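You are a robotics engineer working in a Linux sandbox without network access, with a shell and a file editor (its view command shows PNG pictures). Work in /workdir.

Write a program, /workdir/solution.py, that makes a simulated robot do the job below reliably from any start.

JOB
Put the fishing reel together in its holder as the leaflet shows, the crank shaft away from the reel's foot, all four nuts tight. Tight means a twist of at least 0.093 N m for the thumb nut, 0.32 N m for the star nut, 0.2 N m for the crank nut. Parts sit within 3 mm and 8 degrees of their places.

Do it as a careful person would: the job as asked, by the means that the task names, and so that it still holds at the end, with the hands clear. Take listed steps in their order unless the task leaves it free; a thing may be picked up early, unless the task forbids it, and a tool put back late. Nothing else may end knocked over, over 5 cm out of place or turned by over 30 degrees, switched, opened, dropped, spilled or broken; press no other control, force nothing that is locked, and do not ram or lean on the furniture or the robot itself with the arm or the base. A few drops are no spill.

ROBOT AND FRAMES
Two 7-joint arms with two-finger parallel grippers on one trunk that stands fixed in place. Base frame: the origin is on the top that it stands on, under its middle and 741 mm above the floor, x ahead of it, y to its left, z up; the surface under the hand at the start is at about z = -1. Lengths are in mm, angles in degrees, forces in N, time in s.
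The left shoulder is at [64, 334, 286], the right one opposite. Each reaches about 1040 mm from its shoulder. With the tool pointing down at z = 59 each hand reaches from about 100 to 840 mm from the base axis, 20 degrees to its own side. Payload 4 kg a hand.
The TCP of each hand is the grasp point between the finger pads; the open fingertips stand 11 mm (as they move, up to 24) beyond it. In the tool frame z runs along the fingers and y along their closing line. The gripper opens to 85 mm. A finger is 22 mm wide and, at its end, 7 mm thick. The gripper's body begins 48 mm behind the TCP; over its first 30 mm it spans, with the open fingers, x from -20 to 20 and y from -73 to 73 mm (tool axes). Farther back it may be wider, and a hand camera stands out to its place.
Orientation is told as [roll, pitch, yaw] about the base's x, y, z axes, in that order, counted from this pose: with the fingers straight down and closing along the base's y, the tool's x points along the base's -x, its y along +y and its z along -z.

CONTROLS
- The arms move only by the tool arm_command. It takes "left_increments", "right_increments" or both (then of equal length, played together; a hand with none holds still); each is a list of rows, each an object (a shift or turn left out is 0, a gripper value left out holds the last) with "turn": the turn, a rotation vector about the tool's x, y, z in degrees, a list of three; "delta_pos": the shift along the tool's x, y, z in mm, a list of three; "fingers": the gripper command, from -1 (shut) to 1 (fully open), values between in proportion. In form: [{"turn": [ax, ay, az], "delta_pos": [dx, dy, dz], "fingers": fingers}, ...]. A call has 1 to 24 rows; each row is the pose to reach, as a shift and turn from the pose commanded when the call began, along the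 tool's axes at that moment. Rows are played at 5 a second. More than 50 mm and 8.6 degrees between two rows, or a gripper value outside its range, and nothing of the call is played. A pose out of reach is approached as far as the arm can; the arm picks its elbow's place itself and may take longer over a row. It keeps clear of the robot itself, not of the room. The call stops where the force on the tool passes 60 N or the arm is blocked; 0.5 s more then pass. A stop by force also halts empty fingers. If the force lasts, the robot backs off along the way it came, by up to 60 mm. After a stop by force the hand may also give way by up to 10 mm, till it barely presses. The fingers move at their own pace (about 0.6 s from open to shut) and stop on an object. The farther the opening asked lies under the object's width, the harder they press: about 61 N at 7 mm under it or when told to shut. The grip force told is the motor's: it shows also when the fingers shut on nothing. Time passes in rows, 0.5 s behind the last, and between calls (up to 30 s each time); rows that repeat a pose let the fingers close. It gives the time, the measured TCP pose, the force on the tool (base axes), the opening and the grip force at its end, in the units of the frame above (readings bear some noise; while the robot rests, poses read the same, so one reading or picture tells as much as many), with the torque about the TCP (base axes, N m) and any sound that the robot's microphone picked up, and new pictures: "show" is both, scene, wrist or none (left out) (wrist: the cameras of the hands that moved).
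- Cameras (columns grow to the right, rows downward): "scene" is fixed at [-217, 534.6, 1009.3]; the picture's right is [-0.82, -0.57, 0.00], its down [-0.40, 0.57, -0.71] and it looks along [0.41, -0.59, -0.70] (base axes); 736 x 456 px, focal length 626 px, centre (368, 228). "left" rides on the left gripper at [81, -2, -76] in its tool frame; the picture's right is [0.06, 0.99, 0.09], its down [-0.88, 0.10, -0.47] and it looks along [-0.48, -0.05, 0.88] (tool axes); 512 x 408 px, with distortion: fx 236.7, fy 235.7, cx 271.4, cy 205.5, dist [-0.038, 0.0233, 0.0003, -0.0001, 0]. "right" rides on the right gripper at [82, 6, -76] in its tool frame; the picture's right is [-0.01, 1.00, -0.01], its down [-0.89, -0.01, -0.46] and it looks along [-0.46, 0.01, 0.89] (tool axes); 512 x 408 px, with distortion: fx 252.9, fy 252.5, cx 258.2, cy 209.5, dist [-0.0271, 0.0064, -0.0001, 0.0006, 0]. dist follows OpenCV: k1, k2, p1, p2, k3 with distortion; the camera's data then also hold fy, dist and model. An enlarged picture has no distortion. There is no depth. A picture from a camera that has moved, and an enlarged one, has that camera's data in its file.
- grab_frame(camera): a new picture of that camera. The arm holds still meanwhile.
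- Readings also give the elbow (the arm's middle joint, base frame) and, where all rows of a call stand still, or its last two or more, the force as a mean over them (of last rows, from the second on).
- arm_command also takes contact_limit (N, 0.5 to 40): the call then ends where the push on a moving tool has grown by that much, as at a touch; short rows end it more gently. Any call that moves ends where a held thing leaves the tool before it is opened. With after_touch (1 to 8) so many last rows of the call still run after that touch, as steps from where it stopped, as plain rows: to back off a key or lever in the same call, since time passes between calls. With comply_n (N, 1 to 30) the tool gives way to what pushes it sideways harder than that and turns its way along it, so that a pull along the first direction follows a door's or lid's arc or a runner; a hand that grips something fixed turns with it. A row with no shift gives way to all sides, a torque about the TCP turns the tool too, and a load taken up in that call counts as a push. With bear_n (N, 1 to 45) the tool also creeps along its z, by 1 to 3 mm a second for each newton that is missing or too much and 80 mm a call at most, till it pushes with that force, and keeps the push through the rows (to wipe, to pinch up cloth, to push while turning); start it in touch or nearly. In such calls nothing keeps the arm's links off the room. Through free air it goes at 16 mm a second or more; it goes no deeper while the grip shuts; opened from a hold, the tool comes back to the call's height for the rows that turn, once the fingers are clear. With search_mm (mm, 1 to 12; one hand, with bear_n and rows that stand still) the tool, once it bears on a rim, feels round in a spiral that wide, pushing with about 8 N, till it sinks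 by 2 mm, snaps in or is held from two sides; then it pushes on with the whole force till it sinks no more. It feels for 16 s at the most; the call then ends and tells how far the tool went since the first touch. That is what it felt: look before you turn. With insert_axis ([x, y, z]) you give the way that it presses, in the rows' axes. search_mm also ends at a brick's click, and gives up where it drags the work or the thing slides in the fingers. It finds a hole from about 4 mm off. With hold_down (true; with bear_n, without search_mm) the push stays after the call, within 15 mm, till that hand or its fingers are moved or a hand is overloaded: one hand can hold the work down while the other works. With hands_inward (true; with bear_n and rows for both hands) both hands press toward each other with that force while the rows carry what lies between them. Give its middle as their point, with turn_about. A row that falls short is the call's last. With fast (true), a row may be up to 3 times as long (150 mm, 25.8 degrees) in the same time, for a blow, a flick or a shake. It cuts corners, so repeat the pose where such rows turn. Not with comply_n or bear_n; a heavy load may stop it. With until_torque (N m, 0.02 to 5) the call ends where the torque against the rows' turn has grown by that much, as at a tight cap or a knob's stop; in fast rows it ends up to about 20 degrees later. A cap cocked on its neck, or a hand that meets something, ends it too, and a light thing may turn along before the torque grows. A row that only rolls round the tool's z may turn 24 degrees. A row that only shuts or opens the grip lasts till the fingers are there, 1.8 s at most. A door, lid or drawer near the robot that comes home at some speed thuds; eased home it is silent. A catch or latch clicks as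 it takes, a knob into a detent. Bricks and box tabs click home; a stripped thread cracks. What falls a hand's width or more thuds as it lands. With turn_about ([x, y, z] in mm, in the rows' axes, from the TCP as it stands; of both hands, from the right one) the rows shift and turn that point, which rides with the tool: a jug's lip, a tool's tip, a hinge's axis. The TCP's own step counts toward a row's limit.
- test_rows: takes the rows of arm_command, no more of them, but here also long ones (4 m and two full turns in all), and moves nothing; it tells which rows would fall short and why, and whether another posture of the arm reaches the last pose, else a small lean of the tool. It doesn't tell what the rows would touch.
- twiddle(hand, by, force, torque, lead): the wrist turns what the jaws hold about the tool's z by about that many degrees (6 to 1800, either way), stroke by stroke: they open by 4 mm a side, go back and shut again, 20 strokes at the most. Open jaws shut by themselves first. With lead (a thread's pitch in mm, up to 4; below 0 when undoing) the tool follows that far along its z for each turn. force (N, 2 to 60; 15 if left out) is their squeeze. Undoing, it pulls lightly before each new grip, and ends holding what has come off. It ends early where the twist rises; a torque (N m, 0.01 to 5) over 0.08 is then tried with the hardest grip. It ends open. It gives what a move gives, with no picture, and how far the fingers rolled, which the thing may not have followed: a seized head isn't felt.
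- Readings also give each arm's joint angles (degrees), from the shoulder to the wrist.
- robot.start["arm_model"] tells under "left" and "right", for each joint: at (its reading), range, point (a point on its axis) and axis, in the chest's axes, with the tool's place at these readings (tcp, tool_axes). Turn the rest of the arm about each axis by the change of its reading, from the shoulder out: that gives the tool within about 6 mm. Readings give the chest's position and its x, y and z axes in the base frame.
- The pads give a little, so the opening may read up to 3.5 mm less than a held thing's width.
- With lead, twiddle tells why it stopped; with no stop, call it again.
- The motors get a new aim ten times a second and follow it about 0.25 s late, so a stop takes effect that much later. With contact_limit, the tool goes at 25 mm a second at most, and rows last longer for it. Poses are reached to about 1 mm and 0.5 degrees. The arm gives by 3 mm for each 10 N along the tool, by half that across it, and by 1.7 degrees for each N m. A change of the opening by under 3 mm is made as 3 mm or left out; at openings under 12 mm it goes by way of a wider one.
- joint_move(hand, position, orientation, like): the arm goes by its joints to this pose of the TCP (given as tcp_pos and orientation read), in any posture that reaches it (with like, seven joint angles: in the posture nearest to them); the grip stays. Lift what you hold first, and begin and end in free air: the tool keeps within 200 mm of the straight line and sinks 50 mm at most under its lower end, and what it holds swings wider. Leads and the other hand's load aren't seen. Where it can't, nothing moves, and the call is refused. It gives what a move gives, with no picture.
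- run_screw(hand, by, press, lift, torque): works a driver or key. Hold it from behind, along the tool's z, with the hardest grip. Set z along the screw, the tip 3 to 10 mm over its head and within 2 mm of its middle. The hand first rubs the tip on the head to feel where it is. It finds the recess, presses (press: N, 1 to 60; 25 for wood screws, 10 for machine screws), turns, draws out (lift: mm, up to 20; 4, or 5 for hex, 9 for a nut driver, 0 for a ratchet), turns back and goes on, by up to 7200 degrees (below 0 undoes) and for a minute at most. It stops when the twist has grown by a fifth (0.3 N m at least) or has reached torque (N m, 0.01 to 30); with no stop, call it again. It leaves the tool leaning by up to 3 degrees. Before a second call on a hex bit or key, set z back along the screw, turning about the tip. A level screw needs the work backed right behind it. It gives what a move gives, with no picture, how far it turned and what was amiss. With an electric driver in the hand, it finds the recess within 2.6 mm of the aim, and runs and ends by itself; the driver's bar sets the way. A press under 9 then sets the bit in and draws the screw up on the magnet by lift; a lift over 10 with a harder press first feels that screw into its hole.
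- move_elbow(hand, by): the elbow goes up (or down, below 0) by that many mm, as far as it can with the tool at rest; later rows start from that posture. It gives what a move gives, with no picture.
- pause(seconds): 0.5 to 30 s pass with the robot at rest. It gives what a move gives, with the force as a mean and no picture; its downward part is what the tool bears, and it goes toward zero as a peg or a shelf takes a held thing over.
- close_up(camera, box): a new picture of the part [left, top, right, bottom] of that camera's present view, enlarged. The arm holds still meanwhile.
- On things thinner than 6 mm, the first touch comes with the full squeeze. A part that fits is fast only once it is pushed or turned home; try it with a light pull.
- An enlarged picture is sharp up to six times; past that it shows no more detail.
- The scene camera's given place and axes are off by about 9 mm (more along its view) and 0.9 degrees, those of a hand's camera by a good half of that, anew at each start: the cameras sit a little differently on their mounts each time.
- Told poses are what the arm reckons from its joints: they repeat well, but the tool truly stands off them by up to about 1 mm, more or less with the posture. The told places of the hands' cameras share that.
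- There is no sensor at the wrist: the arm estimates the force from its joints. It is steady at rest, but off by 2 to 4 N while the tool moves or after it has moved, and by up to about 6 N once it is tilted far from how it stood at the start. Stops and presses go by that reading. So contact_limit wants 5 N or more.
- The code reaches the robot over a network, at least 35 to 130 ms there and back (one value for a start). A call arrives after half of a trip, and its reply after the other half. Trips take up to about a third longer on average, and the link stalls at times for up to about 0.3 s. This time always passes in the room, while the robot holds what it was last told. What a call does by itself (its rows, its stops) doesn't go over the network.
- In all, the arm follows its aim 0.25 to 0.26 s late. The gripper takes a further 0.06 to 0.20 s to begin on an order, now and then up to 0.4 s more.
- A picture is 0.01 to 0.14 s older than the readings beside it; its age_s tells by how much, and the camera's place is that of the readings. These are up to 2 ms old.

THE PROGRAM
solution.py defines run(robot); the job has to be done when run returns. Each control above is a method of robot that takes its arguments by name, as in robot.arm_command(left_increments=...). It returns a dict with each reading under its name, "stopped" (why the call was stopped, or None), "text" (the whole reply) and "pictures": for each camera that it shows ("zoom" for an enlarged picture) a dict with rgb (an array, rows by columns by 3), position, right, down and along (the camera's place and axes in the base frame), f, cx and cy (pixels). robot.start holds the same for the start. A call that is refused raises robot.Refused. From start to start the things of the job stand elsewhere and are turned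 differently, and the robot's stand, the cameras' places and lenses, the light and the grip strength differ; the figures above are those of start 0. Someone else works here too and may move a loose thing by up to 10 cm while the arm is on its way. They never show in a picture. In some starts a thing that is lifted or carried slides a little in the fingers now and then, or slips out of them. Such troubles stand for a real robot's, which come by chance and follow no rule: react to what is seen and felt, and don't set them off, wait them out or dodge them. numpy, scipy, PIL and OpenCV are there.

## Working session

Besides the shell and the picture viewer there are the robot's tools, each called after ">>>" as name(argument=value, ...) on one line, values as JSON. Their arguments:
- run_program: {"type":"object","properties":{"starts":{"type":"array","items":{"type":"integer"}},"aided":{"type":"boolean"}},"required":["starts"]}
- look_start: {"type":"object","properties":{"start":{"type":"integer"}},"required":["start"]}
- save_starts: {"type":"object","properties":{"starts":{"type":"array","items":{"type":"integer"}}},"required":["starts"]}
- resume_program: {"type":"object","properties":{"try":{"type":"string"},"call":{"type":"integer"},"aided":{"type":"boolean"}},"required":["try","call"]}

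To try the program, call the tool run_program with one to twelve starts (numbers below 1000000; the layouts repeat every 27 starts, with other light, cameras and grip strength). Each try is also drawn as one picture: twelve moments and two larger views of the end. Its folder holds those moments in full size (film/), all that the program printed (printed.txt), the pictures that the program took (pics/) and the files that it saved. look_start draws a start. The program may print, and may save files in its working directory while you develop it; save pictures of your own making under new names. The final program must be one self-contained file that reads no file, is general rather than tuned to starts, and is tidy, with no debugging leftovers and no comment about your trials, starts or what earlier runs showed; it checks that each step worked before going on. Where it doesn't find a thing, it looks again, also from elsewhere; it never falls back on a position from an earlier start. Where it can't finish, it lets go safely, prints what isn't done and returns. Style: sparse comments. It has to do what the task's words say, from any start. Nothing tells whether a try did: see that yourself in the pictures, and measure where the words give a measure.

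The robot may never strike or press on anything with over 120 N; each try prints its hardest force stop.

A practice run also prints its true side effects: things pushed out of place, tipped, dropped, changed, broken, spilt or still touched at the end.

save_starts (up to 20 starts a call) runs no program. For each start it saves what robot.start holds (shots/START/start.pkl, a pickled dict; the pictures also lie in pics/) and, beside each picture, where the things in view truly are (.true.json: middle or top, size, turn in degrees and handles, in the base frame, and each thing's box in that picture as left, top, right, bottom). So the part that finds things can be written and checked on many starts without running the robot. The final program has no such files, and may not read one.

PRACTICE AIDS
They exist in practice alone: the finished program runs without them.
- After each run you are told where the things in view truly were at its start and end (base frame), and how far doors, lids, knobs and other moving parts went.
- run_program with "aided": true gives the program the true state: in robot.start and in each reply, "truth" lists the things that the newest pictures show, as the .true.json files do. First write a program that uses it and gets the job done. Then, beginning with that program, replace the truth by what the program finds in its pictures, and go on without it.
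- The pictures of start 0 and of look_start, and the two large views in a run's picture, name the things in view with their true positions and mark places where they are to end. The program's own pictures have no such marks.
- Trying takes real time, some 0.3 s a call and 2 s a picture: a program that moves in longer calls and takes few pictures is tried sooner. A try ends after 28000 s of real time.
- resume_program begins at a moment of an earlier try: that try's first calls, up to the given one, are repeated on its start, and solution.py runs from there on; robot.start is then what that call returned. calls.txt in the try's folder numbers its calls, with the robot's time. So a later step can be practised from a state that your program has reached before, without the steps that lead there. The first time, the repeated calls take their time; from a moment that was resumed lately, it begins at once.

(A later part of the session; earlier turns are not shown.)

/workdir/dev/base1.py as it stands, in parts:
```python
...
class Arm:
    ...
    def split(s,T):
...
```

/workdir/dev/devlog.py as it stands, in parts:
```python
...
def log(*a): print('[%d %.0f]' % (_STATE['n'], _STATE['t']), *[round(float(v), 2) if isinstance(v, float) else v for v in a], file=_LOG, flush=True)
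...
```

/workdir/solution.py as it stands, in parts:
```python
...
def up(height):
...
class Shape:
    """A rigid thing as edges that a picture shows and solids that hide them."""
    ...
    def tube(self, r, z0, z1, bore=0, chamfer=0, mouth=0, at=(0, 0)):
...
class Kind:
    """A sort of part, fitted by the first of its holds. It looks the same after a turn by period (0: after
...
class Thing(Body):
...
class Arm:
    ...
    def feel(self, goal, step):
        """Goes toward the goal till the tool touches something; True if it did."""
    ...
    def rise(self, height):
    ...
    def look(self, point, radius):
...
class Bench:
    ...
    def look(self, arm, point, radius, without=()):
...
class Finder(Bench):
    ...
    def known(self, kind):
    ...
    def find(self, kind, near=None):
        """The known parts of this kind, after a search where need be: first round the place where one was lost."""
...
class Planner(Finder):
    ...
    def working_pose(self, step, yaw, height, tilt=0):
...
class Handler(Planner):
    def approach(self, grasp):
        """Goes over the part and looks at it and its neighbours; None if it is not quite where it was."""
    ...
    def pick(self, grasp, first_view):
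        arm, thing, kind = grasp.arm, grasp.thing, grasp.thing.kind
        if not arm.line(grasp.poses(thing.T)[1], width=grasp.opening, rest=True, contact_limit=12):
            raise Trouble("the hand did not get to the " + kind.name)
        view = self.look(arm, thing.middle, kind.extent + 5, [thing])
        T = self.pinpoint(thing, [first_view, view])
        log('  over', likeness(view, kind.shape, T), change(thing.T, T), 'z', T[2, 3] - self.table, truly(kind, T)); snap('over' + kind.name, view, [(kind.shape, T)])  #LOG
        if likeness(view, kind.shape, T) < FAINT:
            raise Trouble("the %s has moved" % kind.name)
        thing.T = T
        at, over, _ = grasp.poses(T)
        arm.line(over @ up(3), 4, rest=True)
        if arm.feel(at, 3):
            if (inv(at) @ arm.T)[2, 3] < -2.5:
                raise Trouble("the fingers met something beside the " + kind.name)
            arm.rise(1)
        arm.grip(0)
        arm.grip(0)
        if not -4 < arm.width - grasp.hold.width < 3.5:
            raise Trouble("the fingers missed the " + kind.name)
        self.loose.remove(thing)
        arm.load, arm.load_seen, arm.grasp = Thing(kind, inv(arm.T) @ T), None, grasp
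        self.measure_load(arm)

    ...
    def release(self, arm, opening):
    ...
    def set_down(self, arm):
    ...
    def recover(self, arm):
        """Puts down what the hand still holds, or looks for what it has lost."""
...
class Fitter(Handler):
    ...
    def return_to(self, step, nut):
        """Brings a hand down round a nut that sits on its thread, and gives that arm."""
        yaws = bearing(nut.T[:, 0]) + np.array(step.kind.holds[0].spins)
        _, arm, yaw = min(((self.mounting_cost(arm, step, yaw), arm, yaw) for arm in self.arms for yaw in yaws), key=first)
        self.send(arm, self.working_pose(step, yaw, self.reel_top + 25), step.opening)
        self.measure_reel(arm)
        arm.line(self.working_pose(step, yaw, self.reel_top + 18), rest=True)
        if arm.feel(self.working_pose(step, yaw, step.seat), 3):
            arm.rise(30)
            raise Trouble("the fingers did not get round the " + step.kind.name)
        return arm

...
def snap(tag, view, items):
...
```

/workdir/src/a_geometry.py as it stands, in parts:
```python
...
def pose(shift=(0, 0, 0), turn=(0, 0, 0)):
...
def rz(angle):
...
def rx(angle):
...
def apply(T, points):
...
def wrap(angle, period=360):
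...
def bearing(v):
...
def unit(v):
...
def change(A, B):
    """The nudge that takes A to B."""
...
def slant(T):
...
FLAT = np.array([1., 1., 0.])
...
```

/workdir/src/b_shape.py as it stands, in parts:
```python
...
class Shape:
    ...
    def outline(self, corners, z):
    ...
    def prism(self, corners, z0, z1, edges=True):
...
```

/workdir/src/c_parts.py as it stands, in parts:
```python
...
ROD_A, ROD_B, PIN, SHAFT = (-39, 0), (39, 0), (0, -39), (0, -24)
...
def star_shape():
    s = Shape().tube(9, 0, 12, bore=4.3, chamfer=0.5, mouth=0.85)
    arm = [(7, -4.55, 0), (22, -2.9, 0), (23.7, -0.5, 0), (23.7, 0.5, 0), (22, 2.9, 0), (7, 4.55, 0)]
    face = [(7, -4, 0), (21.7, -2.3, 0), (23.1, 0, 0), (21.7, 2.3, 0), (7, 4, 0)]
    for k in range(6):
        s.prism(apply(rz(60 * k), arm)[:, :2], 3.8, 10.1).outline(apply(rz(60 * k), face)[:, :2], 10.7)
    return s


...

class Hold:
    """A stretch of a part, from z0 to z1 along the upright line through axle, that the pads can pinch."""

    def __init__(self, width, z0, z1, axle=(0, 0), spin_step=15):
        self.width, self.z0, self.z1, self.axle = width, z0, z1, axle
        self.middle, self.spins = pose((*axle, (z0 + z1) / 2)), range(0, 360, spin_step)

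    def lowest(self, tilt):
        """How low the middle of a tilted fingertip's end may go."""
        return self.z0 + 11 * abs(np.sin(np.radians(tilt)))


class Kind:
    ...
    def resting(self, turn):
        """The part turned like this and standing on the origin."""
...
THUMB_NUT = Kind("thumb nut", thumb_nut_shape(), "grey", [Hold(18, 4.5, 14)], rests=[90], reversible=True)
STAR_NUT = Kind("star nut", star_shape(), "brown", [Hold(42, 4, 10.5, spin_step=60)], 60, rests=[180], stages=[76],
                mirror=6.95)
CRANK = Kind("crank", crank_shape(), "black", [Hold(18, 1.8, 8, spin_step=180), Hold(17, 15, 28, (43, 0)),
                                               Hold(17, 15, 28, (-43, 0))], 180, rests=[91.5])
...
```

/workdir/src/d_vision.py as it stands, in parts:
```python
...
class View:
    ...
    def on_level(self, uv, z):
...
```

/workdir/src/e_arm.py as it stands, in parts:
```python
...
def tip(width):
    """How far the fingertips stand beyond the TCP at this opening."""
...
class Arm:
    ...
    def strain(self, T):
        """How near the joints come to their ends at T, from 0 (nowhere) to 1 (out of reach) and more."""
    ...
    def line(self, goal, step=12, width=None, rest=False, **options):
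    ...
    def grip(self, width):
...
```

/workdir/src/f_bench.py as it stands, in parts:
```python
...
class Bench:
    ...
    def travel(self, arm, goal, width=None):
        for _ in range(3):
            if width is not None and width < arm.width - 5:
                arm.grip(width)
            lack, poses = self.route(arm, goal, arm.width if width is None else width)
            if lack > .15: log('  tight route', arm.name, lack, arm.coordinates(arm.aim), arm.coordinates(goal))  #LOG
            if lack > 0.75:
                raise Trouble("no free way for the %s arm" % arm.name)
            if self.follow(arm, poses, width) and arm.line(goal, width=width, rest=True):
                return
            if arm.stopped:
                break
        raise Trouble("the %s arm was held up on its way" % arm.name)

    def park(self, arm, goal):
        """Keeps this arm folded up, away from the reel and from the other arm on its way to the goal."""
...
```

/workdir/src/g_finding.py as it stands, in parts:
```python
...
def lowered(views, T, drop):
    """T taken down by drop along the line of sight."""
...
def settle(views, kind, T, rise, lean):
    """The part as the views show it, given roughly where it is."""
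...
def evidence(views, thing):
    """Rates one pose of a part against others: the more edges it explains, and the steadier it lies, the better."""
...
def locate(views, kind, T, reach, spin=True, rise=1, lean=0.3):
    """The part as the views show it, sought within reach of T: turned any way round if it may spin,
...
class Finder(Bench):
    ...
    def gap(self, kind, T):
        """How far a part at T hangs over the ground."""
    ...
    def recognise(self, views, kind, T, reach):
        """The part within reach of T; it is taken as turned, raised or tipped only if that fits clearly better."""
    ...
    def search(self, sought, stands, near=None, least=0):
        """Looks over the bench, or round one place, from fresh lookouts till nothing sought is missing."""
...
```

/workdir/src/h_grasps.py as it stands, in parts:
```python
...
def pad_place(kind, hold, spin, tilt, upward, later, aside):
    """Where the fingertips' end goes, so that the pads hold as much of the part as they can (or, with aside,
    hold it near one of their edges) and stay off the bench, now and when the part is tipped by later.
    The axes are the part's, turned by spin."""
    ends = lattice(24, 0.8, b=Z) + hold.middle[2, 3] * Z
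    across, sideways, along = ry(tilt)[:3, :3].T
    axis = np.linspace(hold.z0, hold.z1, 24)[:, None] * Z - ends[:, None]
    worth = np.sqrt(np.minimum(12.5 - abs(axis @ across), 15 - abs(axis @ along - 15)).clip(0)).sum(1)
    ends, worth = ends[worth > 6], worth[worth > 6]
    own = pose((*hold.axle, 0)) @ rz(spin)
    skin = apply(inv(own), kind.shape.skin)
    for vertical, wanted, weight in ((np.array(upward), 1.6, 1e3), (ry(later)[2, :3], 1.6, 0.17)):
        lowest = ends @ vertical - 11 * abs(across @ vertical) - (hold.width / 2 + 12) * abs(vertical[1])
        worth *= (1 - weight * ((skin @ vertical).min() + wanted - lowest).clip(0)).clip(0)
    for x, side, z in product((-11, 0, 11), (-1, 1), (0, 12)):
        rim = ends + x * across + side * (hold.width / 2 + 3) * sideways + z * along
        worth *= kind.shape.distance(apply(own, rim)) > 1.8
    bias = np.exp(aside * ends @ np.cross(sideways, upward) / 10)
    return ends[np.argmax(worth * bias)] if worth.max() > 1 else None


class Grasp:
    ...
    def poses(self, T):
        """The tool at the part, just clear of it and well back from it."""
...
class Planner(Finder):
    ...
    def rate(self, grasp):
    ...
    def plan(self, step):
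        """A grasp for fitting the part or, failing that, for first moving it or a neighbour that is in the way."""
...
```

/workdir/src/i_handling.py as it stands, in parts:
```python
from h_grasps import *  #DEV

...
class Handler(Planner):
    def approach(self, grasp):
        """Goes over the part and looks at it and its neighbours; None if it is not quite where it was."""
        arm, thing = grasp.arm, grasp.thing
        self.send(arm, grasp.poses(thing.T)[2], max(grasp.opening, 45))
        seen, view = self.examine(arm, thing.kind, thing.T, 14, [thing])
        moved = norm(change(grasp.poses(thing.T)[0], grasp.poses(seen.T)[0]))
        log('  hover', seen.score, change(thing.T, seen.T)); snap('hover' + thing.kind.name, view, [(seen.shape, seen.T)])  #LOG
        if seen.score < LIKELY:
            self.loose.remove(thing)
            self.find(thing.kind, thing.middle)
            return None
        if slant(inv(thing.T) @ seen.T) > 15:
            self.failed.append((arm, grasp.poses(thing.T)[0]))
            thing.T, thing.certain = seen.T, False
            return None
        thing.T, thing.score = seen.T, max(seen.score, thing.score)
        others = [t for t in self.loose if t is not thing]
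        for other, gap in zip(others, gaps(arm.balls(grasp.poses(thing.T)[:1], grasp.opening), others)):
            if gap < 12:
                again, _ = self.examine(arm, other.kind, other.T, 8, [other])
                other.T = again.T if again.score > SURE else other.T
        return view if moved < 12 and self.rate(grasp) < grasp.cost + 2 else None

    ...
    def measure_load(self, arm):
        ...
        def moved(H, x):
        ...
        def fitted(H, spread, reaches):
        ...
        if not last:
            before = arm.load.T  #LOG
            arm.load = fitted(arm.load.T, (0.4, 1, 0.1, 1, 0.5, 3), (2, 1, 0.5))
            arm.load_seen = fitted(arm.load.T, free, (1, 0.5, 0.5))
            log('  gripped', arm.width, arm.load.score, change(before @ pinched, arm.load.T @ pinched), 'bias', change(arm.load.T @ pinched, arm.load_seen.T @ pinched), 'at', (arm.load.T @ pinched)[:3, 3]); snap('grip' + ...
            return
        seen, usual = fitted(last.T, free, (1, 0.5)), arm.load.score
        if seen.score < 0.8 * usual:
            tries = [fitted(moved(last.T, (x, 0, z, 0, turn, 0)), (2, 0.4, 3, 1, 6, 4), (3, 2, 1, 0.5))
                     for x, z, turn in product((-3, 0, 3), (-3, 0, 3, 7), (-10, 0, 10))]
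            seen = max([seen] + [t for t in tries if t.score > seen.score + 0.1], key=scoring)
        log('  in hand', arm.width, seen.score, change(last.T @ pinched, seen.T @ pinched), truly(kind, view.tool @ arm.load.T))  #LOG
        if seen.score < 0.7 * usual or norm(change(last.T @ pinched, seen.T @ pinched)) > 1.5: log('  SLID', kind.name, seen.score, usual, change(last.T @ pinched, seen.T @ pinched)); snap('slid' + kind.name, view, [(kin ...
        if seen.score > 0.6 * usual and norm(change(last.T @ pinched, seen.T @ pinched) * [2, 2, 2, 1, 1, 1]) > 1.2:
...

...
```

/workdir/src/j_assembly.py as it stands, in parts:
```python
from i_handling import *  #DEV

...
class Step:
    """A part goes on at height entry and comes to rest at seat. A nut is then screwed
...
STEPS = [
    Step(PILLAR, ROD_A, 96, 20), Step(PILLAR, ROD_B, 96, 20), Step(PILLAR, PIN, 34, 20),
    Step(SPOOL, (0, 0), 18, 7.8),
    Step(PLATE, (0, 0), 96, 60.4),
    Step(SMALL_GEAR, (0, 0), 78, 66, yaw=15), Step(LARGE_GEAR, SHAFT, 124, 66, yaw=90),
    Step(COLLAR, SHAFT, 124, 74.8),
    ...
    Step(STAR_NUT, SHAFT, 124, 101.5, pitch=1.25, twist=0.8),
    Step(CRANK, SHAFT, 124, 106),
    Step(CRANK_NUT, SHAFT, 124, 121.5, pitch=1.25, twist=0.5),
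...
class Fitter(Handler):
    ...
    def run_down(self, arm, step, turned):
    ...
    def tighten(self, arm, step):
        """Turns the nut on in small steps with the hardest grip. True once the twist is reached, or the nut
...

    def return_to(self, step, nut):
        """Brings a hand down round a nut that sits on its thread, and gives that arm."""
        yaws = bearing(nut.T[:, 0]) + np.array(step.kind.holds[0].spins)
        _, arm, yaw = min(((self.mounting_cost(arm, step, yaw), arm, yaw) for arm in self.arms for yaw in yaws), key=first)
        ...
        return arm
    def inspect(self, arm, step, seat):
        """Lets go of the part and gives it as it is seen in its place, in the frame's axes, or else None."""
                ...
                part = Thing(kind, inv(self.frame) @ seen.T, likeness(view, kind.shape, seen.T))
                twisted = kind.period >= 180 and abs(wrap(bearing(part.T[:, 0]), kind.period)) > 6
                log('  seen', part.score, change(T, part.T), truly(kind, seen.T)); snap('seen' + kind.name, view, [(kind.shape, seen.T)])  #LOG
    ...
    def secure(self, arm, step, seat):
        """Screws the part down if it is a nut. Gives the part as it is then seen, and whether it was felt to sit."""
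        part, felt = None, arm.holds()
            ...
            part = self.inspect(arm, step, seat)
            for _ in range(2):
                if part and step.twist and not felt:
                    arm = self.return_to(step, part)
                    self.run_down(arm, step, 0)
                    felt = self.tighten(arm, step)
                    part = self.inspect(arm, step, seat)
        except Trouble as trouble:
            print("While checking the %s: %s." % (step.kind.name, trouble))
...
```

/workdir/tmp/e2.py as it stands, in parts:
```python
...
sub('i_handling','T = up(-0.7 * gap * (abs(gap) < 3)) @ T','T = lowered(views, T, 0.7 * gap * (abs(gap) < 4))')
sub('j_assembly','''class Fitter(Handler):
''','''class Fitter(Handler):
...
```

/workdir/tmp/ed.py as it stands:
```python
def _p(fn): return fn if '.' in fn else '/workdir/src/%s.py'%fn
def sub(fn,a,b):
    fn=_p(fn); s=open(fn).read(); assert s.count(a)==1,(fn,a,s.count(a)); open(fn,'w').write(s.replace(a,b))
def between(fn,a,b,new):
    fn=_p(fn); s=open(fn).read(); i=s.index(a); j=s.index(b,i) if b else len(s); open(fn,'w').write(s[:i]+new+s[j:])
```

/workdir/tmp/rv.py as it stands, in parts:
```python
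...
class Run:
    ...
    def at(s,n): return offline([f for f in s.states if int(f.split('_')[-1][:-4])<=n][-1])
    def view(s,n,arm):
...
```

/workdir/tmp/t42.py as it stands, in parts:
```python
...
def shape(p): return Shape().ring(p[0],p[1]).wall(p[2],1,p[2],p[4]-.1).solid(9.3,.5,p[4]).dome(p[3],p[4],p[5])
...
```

View /workdir/tmp/o.png

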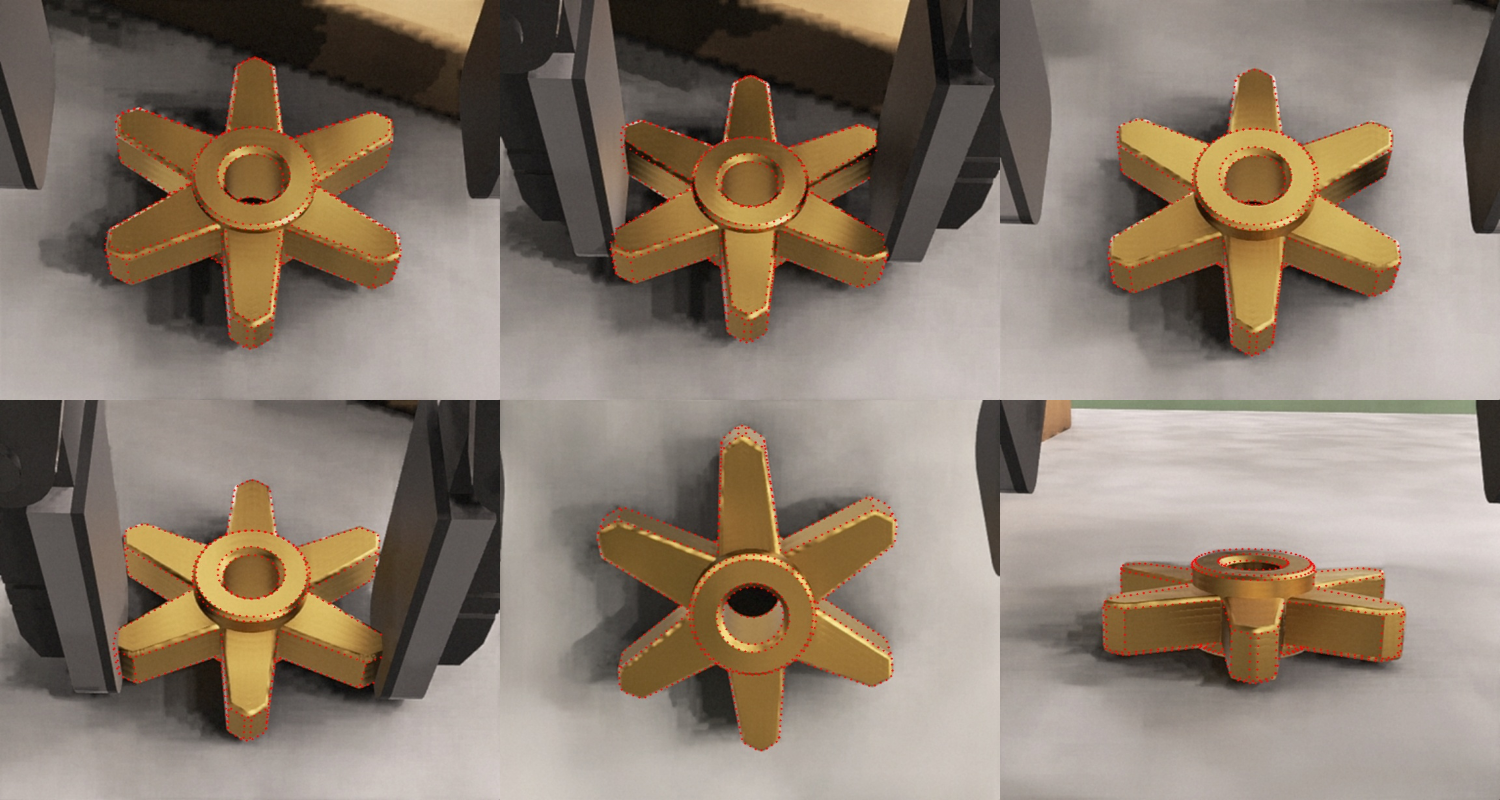

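```bash
cd /workdir/tmp && cat ../dev/resume.py; cat ../dev/x5.py | head -30; cat > e3.py <<'E'
from ed import *
sub('c_parts','''    for k in range(6):
        s.prism(apply(rz(60 * k), arm)[:, :2], 3.8, 10.1).outline(apply(rz(60 * k), face)[:, :2], 10.7)
''','''    for turn in map(rz, range(0, 360, 60)):
        s.prism(apply(turn, arm)[:, :2], 3.8, 10.1)
        s.outline(apply(turn, face)[:, :2], 3.2).outline(apply(turn, face)[:, :2], 10.7)
''')
E
cat > t74.py <<'E'
from rv import *
builtins.log=lambda *a:None
import collections
res=collections.defaultdict(list)
for run in ('032_start117','031_start84','032_start108','032_start126','031_start100'):
    R=Run(run); b=R.b
    arm='left'
    for l in R.lines:
        m=re.search(r'(hop|plan|stand) (left|right)',l)
        if m: arm=m[2]
        m=re.match(r'\[(\d+) .*twin star nut (\S+) (\S+) (\S+) \| true \[([^\]]*)\].*tilt (\d+)',l)
        if not m or float(m[3])<.42: continue
        n=int(m[1])
        if (run,n) in res['seen']: continue
        res['seen'].append((run,n))
        best=None
        for a in ('left','right'):
            v=R.view(n,a)
            if abs(v.f/v.arm.lens['f']*1-round(v.f/v.arm.lens['f']))>9: continue
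        v=R.view(n,arm)
        c=v.on_level(np.array(v.rgb.shape[1::-1])/2,b.table+6)
        T=pose(c*FLAT+b.table*Z)
        t=locate([v],STAR_NUT,T,14)
        if t.score<.4: continue
        if slant(t.T)>90: t=settle([v],STAR_NUT,lowered([v],t.T,-1.9)@STAR_NUT.reversal,1,.3)
        u=settle([v],STAR_NUT,lowered([v],t.T,1.9)@STAR_NUT.reversal,1,.3)
        res[int(m[6])>90].append((round(evidence([v],u)/evidence([v],t),2),round(np.degrees(np.arccos(unit(v.eye-c)[2])))))
for k in (False,True): print(k,' '.join('%.2f@%d'%x for x in sorted(res[k])))
E
python3 t74.py; python3 e3.py; python3 t74.py
```

```text
def revive(robot, fn):
    s = pickle.load(open(fn, 'rb'))
    kinds = {k.name: k for k in globals().values() if isinstance(k, Kind)}
    def rich(o):
        if isinstance(o, list): return [rich(v) for v in o]
        if isinstance(o, dict) and o.get('_') == 'thing': return Thing(kinds[o['name']], o['T'])
        if isinstance(o, dict) and o.get('_') == 'body':
            sh = Shape(); vars(sh).update(o['shape']); return Body(sh, o['T'])
        return o
    todo = STEPS[len(STEPS) - s['left']:]
    robot.start.setdefault('chest position', np.array([0, 0, s['arms'][0]['shoulder'][2]]))
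    robot.start['arm_model'] = {n: {'point': [d['shoulder'] - robot.start['chest position']]} for n, d in zip(('left', 'right'), s['arms'])}
    b = Fitter(robot, [BLOCK] + [t.kind for t in todo])
    for a, d in zip(b.arms, s['arms']): a.correction, a.grey, a.mount = d['correction'], d['grey'], d['mount']
    for k in 'frame table holder leaflet reel loose cartons'.split(): setattr(b, k, rich(s[k]))
    for t, q in zip(b.loose, s['scores']): t.score = q
    b.cruise = 80
    return b, todo

def run(robot):
    robot = Counted(robot)
    b, todo = revive(robot, '/workdir/runs/027_start47/state_1457.pkl')
    arm, step = b.arms[0], todo[0]; arm.sag = .9
    def yaws():
        robot.grab_frame(camera=arm.name)
        return [(t['name'][:7], t['yaw']) for t in _STATE['truth'] if t['name'] in ('crank nut', 'double crank', 'star nut', 'gear cover')]
    def rest():
        r = robot.pause(seconds=1); return r['left_torque'][2], r['left_finger_force']
    b.regrip(arm, step, 0)
    log('gripped', rest(), yaws(), (inv(b.frame) @ arm.T)[:3, 3], tip(arm.width))
    arm.roll(110)
    for k in range(20):
        arm.play(2 * [arm.aim @ rz(6)]); log('step', bearing(arm.T[:, 0]), arm.twist, rest(), arm.width, yaws())
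    for pace in (4, 12, 23.5):
        log('idle', b.regrip(arm, step, 0), yaws())
        for k in range(4):
            ok = arm.roll(50, pace, until_torque=.4); log('roll', pace, ok, bearing(arm.T[:, 0]), arm.twist, rest(), arm.width, yaws())
    log('idle', b.regrip(arm, step, 0), yaws())
    r = robot.twiddle(hand='left', by=90, torque=.5); log(r['text'][:400].split('t:')[0], r['stopped']); arm.read(r); arm.aim = arm.T; log(yaws())
False 0.72@34 0.73@35 0.75@26 0.76@26 0.76@26 0.78@28 0.79@25 0.79@26 0.81@18 0.88@13
True 0.93@6 0.93@13 0.95@24 0.97@12 0.98@20 0.98@26 0.99@18 1.00@26 1.01@31 1.02@27 1.03@27 1.04@34 1.04@35 1.04@41 1.05@34 1.06@28 1.06@33 1.07@27 1.07@40 1.20@65 1.22@66 1.24@65 1.26@67 1.27@67 1.31@67 1.32@67
False 0.84@34 0.85@26 0.85@35 0.87@26 0.88@18 0.88@26 0.88@26 0.90@28 0.92@25 0.95@13
True 0.99@6 1.01@13 1.03@12 1.05@20 1.05@24 1.08@18 1.08@26 1.11@26 1.11@27 1.12@28 1.12@31 1.12@35 1.13@27 1.13@27 1.14@34 1.15@34 1.15@41 1.16@33 1.16@40 1.28@65 1.30@65 1.30@66 1.30@67 1.31@67 1.34@67 1.36@67
```

```bash
cd /workdir/tmp && grep -h "twin \(crank nut\|spool\)" ../runs/03*/log.txt ../runs/02[67]*/log.txt | sed 's/crank nut/cn/' | awk '$6>.4 && /true/{s=$5; t=$NF; d=s-t; if(d<0)d=-d; print $4,(d<20?"right":"WRONG"), $7}' | sort | awk '{k=$1" "$2; a[k]=a[k]" "$3; n[k]++} END{for(k in a) print k, n[k], substr(a[k],1,80), "...", substr(a[k],length(a[k])-130)}'; cat > t75.py <<'E'
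from rv import *
builtins.log=lambda *a:None
R=Run('032_start117'); b=R.at(900)
t=[t for t in b.loose if t.kind is STAR_NUT][0]
v=R.view(1131,'right')
T=pose((552.9,-303,b.table))@STAR_NUT.resting(rx(180))
t.T=locate([v],STAR_NUT,T,5).T; print(t.middle,slant(t.T),b.gap(STAR_NUT,t.T),b.table)
b.overviews=[]
for k in range(3):
    g=b.plan(STEPS[11]); print(g.arm.name,g.spin,g.tilt,g.later,g.cost,b.rate(g),[g.arm.strain(P) for P in g.poses(t.T)])
    balls=g.arm.balls(g.poses(t.T),g.opening,margin=b.margin); print((balls[:,2]-1.2*balls[:,3]).min()-b.table, b.margin)
    s=b.recognise([v],STAR_NUT,t.T,14); print(change(t.T,s.T)); t.T=s.T; print(b.rate(g))
E
python3 t75.py
```

```text
spool right 227  0.48 0.49 0.5 0.66 0.66 0.68 0.68 0.69 0.69 0.69 0.69 0.7 0.71 0.72 0.72 0.74 0 ... 1 0.91 0.91 0.91 0.91 0.91 0.91 0.92 0.92 0.92 0.92 0.92 0.93 0.93 1.0 1.01 1.06 1.07 1.09 1.1 1.1 1.1 1.1 1.13 1.15 1.22 1.23 1.24
cn WRONG 44  0.18 0.4 0.53 0.53 0.53 0.53 0.54 0.54 0.58 0.59 0.6 0.6 0.63 0.65 0.66 0.66 0. ... .66 0.67 0.67 0.67 0.69 0.69 0.71 0.71 0.72 0.72 0.73 0.73 0.73 0.73 0.74 0.74 0.75 0.76 0.8 0.8 0.84 0.84 0.85 0.91 1.12 1.12 1.14
cn right 328  0.24 0.24 0.31 0.31 0.48 0.48 0.52 0.52 0.56 0.56 0.57 0.57 0.57 0.59 0.6 0.61  ... 0.84 0.84 0.84 0.84 0.84 0.85 0.85 0.85 0.86 0.86 0.86 0.86 0.87 0.87 0.88 0.88 0.88 0.88 0.89 0.89 0.9 0.9 0.9 1.05 1.05 1.05 1.11
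spool WRONG 3  1.17 1.39 1.39 ...  1.17 1.39 1.39
[ 552.92 -302.92   -1.44] 179.4474230859381 0.8903223431980303 -8.415145927360449
right 240 135.5501887972522 -76 19.261571851183493 9.531449703628486 [np.float64(0.43024334431147393), np.float64(0.4118252577518098), np.float64(0.38495584140392747)]
-1.338281880259256 0.035
[ 0.   -0.07 -0.02 -0.12  0.02 -0.02]
inf
right 240 135.67214863024594 -76 19.269423598820854 9.53774490552716 [np.float64(0.4300215998988982), np.float64(0.41165524993849495), np.float64(0.38545667368103503)]
-1.3421051253310843 0.035
[ 0.   -0.02 -0.01 -0.03  0.01 -0.01]
9.539394494907125
right 240 135.6986542320808 -76 19.2711675318157 9.539146836795048 [np.float64(0.42993109643077787), np.float64(0.41157937878593165), np.float64(0.3856790836045202)]
-1.3437574828120766 0.035
[ 0.   -0.02 -0.01 -0.01  0.   -0.01]
9.539800369350212
```

```bash
cd /workdir/tmp && cat > t76.py <<'E'
import glob,re,collections,numpy as np
R=collections.defaultdict(list); low=[]
for f in sorted(glob.glob('/workdir/runs/0[23]*/log.txt')):
    run=f.split('/')[-2]
    if run[:3] not in('022','023','026','027','030','031','032') or run=='031_start90': continue
    step=None; cur=[]; usual=1; k=0
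    for l in open(f):
        m=re.search(r'STEP (\d+) (.*)',l)
        if m: step=m[2]; cur=[]; R[step].append((run,cur))
        m=re.search(r'RETRY (\S+)',l)
        if m: cur.append(round(float(m[1])))
        m=re.search(r'gripped \S+ (\S+)',l)
        if m: usual=float(m[1]); aimed=False
        if 'aimed' in l: aimed=True
        m=re.search(r'\[(\d+) .* in hand \S+ (\S+) .*(true.*)',l)
        if m and float(m[2])<.62*usual and run[:3]>'025' and not aimed: low.append((run,m[1],step,m[2],usual,m[3]))
for k,v in R.items(): print(k,len(v),[c for r,c in v if c])
for x in low: print(*x)
E
python3 t76.py | cut -c1-900
```

```text
Traceback (most recent call last):
  File "/workdir/tmp/t76.py", line 13, in <module>
    if m: usual=float(m[1]); aimed=False
                ~~~~~^^^^^^
ValueError: could not convert string to float: 'it'
```

```bash
cd /workdir/tmp && sed -i "s/r'gripped \\\\S+ (\\\\S+)'/r'   gripped \\\\S+ (\\\\S+)'/" t76.py && python3 t76.py | cut -c1-900
```

```text
pillar 178 []
spool 60 [[6, 6, 6, 6, 6, 6, 6, 6, 6, 6, 6, 6]]
bridge plate 53 [[21], [21], [21], [22], [21, 21, 22], [21], [22], [22], [21], [20], [21], [22], [22], [22, 22, 36, 21], [22, 21, 36]]
small gear 65 []
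large gear 54 []
drag collar 55 [[48]]
gear cover 64 []
thumb nut 104 []
star nut 54 [[23, 22, 22, 22, 22, 23, 23, 23, 23, 23, 23, 23], [23, 23, 23, 23, 23, 23, 23]]
crank 53 [[17, 17, 18, 17, 17, 18, 18, 17, 17, 18, 17, 17], [18, 18, 18, 18, 18, 18, 18, 17, 18, 18, 18, 18], [17, 17, 17, 17, 17, 17, 17, 17], [18]]
crank nut 62 [[4, 4, 5, 4, 5, 5, 5, 6, 3, 5, 4], [2, 2, 2], [2, 2, 2], [2]]
026_start63 1048 thumb nut 0.18 0.3 true [-0.1 -0.2  0.3] yaw 0 tilt 180
027_start66 593 thumb nut 0.43 0.7 true [-0.1  0.2 -0.1] yaw -0 tilt 1
027_start66 746 thumb nut 0.42 0.68 true [-0.4 -0.1  0.3] yaw 0 tilt 1
027_start88 1033 thumb nut 0.31 0.56 true [ 0.8 -0.8 -0.5] yaw -0 tilt 0
031_start105 802 thumb nut 0.37 0.64 true [0.1 0.2 0. ] yaw 0 tilt 1
032_start116 994 crank 0.16 0.5 true [ 0.7  0.3 -0.9] yaw 8 tilt 0
032_start116 997 crank 0.16 0.5 true [ 0.6 -0.2 -0.7] yaw 8 tilt 0
032_start125 760 thumb nut 0.4 0.68 true [-0.2  1.1 -0. ] yaw -0 tilt 0
032_start125 763 thumb nut 0.39 0.68 true [-0.3  0.3  0.8] yaw -0 tilt 0
```

```bash
cd /workdir/tmp && cat > e4.py <<'E'
from ed import *
between('c_parts','class Hold:','    def lowest(','''class Hold:
    """A stretch of a part, from z0 to z1 along the upright line through axle, that the pads can pinch.
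    With a span, they meet it that far to either side of the line."""

    def __init__(self, width, z0, z1, axle=(0, 0), spin_step=15, span=0):
        self.width, self.z0, self.z1, self.axle = width, z0, z1, axle
        self.middle, self.spins = pose((*axle, (z0 + z1) / 2)), range(0, 360, spin_step)
        self.contacts = np.c_[np.resize([span, -span], 24), np.zeros(24), np.linspace(z0, z1, 24)]

''')
sub('c_parts','''[Hold(42, 4, 10.5, spin_step=60)], 60, rests=[180], stages=[76],
                mirror=6.95)''','''[Hold(42, 4, 10.5, spin_step=60, span=10)], 60,
                rests=[180], stages=[76], mirror=6.95)''')
sub('h_grasps','''    axis = np.linspace(hold.z0, hold.z1, 24)[:, None] * Z - ends[:, None]
    worth = np.sqrt(np.minimum(12.5 - abs(axis @ across), 15 - abs(axis @ along - 15)).clip(0)).sum(1)
''','''    contacts = hold.contacts - ends[:, None]
    worth = np.sqrt(np.minimum(12.5 - abs(contacts @ across), 15 - abs(contacts @ along - 15)).clip(0)).sum(1)
''')
sub('i_handling','''        return view if moved < 12''','''        self.margin *= 0.7
        return view if moved < 12''')
sub('i_handling','''            tries = [fitted(moved(last.T, (x, 0, z, 0, turn, 0)), (2, 0.4, 3, 1, 6, 4), (3, 2, 1, 0.5))
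                     for x, z, turn in product((-3, 0, 3), (-3, 0, 3, 7), (-10, 0, 10))]
''','''            slides = [(x, 0, z, 0, turn, 0) for x, z, turn in product((-3, 0, 3), (-3, 0, 3, 7), (-10, 0, 10))]
            slides += [(0, 0, 0, 0, 0, spin) for spin in range(-20, 21, 4) if kind.period]
            tries = [fitted(moved(last.T, slide), (2, 0.4, 3, 1, 6, 4), (3, 2, 1, 0.5)) for slide in slides]
''')
sub('j_assembly','Step(CRANK, SHAFT, 124, 106),','Step(CRANK, SHAFT, 124, 106, yaw=2),  # its nut drags it clockwise a little')
sub('j_assembly','''twisted = kind.period >= 180 and abs(wrap(bearing(part.T[:, 0]), kind.period)) > 6''','''twisted = kind.period == 360 and abs(bearing(part.T[:, 0])) > 6''')
sub('j_assembly','''    def return_to(self, step, nut):
        """Brings a hand down round a nut that sits on its thread, and gives that arm."""
        yaws = bearing(nut.T[:, 0])''','''    def return_to(self, step, part):
        """Brings a hand down round a part that sits on its rod or shaft, and gives that arm."""
        yaws = bearing(part.T[:, 0])''')
sub('j_assembly','''        """Screws the part down if it is a nut. Gives the part as it is then seen, and whether it was felt to sit."""''',
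'''        """Screws a nut down, or sets the crank straight. Gives the part as it is then seen,
        and whether it was felt to sit."""''')
sub('j_assembly','''            for _ in range(2):
                if part and step.twist and not felt:
                    arm = self.return_to(step, part)
                    self.run_down(arm, step, 0)
                    felt = self.tighten(arm, step)
                    part = self.inspect(arm, step, seat)
''','''            for _ in range(3):
                askew = wrap(bearing(part.T[:, 0]) - step.yaw, 180) if part and step.kind is CRANK else 0
                if abs(askew) > 2.5:
                    arm = self.return_to(step, part)
                    arm.grip(0)
                    arm.line(arm.aim @ rz(askew), rest=True)
                elif part and step.twist and not felt:
                    arm = self.return_to(step, part)
                    self.run_down(arm, step, 0)
                    felt = self.tighten(arm, step)
                else:
                    break
                part = self.inspect(arm, step, seat)
''')
E
python3 e4.py; grep -h "seen .*" ../runs/03[012]*/log.txt >/dev/null; python3 - <<'E'
import glob,re
o=[]
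for f in sorted(glob.glob('/workdir/runs/03*/log.txt')+glob.glob('/workdir/runs/027*/log.txt')):
    s=None
    for l in open(f):
        m=re.search(r'STEP (\d+)',l)
        if m: s=int(m[1])
        m=re.search(r'   seen (\S+) \[([^\]]*)\]',l)
        if m and s==12: o.append(round(float(m[2].split()[-1]),1))
print(o)
E
cat > t77.py <<'E'
from rv import *
builtins.log=lambda *a:None
R=Run('032_start117'); b=R.at(900)
t=[t for t in b.loose if t.kind is STAR_NUT][0]
for xy in ((485,-3),(493,-224),(552,-303),(300,200),(250,-50)):
  for yaw in (0,20,40):
    t.T=pose((*xy,b.table))@STAR_NUT.resting(rz(yaw)@rx(180))
    g=b.plan(STEPS[11]); print(xy,g.arm.name,g.spin,round(g.tilt),g.later,round(g.cost,1),g.aside,apply(rz(-g.spin)@g.tool,tip(42)*Z))
E
python3 t77.py; cat /workdir/src/a_geometry.py | sed -n '/def wrap/,/^$/p;/def bearing/,/^$/p;/def tool/,/^$/p'
```

```text
[0.1, -0.2, 1.5, -0.3, -0.0, -0.0, -0.7, 0.1, 0.8, 4.3, -0.9, -0.0, -0.2, 0.3, 0.7, -0.6, 0.2, -0.3, 0.3, 0.4, -0.3, -0.5, 0.1, -0.5, 0.5, 7.6, 8.1, 7.6, -0.2, 1.3, -0.3, 0.0, -0.8, -0.0]
(485, -3) right 0 -180 -180.0 28.8 0 [0.   0.   9.65]
(485, -3) right 0 -180 -180.0 28.8 0 [0.   0.   9.65]
(485, -3) right 0 -180 -180.0 28.7 0 [0.   0.   9.65]
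(493, -224) left 0 -124 76 19.1 0 [-2.4   0.    0.85]
(493, -224) left 120 -124 76 19.2 0 [-2.4   0.    0.85]
(493, -224) right 300 -124 76 19.0 0 [-2.4  -0.    0.85]
(552, -303) left 0 -124 76 19.2 0 [-2.4   0.    0.85]
(552, -303) right 300 -124 76 19.7 0 [-2.4  -0.    0.85]
(552, -303) right 120 -124 76 19.4 0 [-2.4   0.    0.85]
(300, 200) right 300 -180 180.0 28.5 0 [0.   0.   9.65]
(300, 200) right 300 -180 180.0 28.5 0 [0.   0.   9.65]
(300, 200) right 0 -180 -180.0 28.5 0 [0.   0.   9.65]
(250, -50) left 180 -180 -180.0 32.3 -1 [19.2   0.    9.65]
(250, -50) left 180 168 -180.0 32.8 -1 [15.2   0.    8.05]
(250, -50) left 180.0 -188 -180.0 33.4 -0.6480525495383571 [18.4   0.    8.85]
def wrap(angle, period=360):
    return (angle + period / 2) % period - period / 2

def bearing(v):
    return np.degrees(np.arctan2(v[1], v[0]))

def tool(place, yaw, tilt=0):
    """A tool pose whose camera faces along yaw; a positive tilt raises the camera."""
    return pose(place) @ rz(yaw) @ ry(tilt) @ DOWN
```

```bash
cd /workdir && cat > dev/x6.py <<'E'

def star_b():
    s = Shape().tube(9, 0, 12, bore=4.3, chamfer=0.5, mouth=0.85)
    arm = [(7, -4.55, 0), (22, -2.9, 0), (23.7, -0.5, 0), (23.7, 0.5, 0), (22, 2.9, 0), (7, 4.55, 0)]
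    face = [(7, -4, 0), (21.7, -2.3, 0), (23.1, 0, 0), (21.7, 2.3, 0), (7, 4, 0)]
    for turn in map(rz, range(0, 360, 60)):
        s.prism(apply(turn, arm)[:, :2], 1.9, 8.2)
        s.outline(apply(turn, face)[:, :2], 1.3).outline(apply(turn, face)[:, :2], 8.8)
    return s
STAR_B = Kind("star nut", star_b(), "brown", [Hold(42, 2, 8.5, spin_step=60, span=10)], 60, rests=[180], stages=[76], mirror=5.05)
_survey = Fitter.survey
def survey(b):
    _survey(b)
    def relabel(old, new):
        b.wanted[b.wanted.index(old)] = new
        for t in b.known(old):
            b.loose.remove(t); n = Thing(new, t.T @ up(12) @ rx(180), t.score); n.certain = True; b.loose.append(n)
    b.find(STAR_NUT); relabel(STAR_NUT, STAR_B)
    log('STEP -1 flipping')
    for _ in range(8):
        try:
            things = b.find(STAR_B)
            if not things or slant(things[0].T) < 20: break
            g = b.plan(Step(STAR_B, SHAFT, 124, 101.5, pitch=1.25, twist=0.8))
            log(' plan', g.arm.name, g.thing.kind.name, g.thing.middle, 'slant', slant(g.thing.T), 'spin', g.spin, 'tilt', g.tilt, 'later', g.later, 'open', g.opening, 'cost', g.cost, 'relay')
            view = b.approach(g)
            if not view: continue
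            try: b.pick(g, view)
            except Trouble as t:
                log('  TROUBLE', t, g.arm.width); b.failed.append((g.arm, g.poses(g.thing.T)[0])); b.release(g.arm, g.opening); g.arm.line(g.poses(g.thing.T)[2], rest=True); g.thing.certain = False; continue
            g.arm.rise(22); b.set_down(g.arm); b.moves += 1
        except Trouble as t:
            log('  TROUBLE', t)
            for a in b.arms: b.recover(a)
    relabel(STAR_B, STAR_NUT)
Fitter.survey = survey
_insert = Fitter.insert
def insert(b, arm, step, seat):
    _insert(b, arm, step, seat @ rz((9 if _STATE['n'] % 2 else -9) * (step.kind is CRANK)))
Fitter.insert = insert
CAP = 3600
E
cd tmp; python3 - <<'E'
from ed import *
sub('j_assembly','if arm.feel(self.working_pose(step, yaw, step.seat), 3):','if arm.feel(self.working_pose(step, yaw, step.seat + 1.5), 3):')
sub('i_handling','''        if not -4 < arm.width - grasp.hold.width < 3.5:
''','''        if not -4 < arm.width - grasp.hold.width < 3.5:
            log('  missed', arm.width); snap('missed' + kind.name, self.look(arm, thing.middle, kind.extent + 15), [(kind.shape, T)])  #LOG
''')
E
cd ..; python3 build.py dev/x6.py && python3 tmp/lint.py | grep -v "undefined top"; cp -r src old/src_033; tail -3 solution.py
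```

```text
2323 lines
unused __getattr__
    _insert(b, arm, step, seat @ rz((9 if _STATE['n'] % 2 else -9) * (step.kind is CRANK)))
Fitter.insert = insert
CAP = 3600
```

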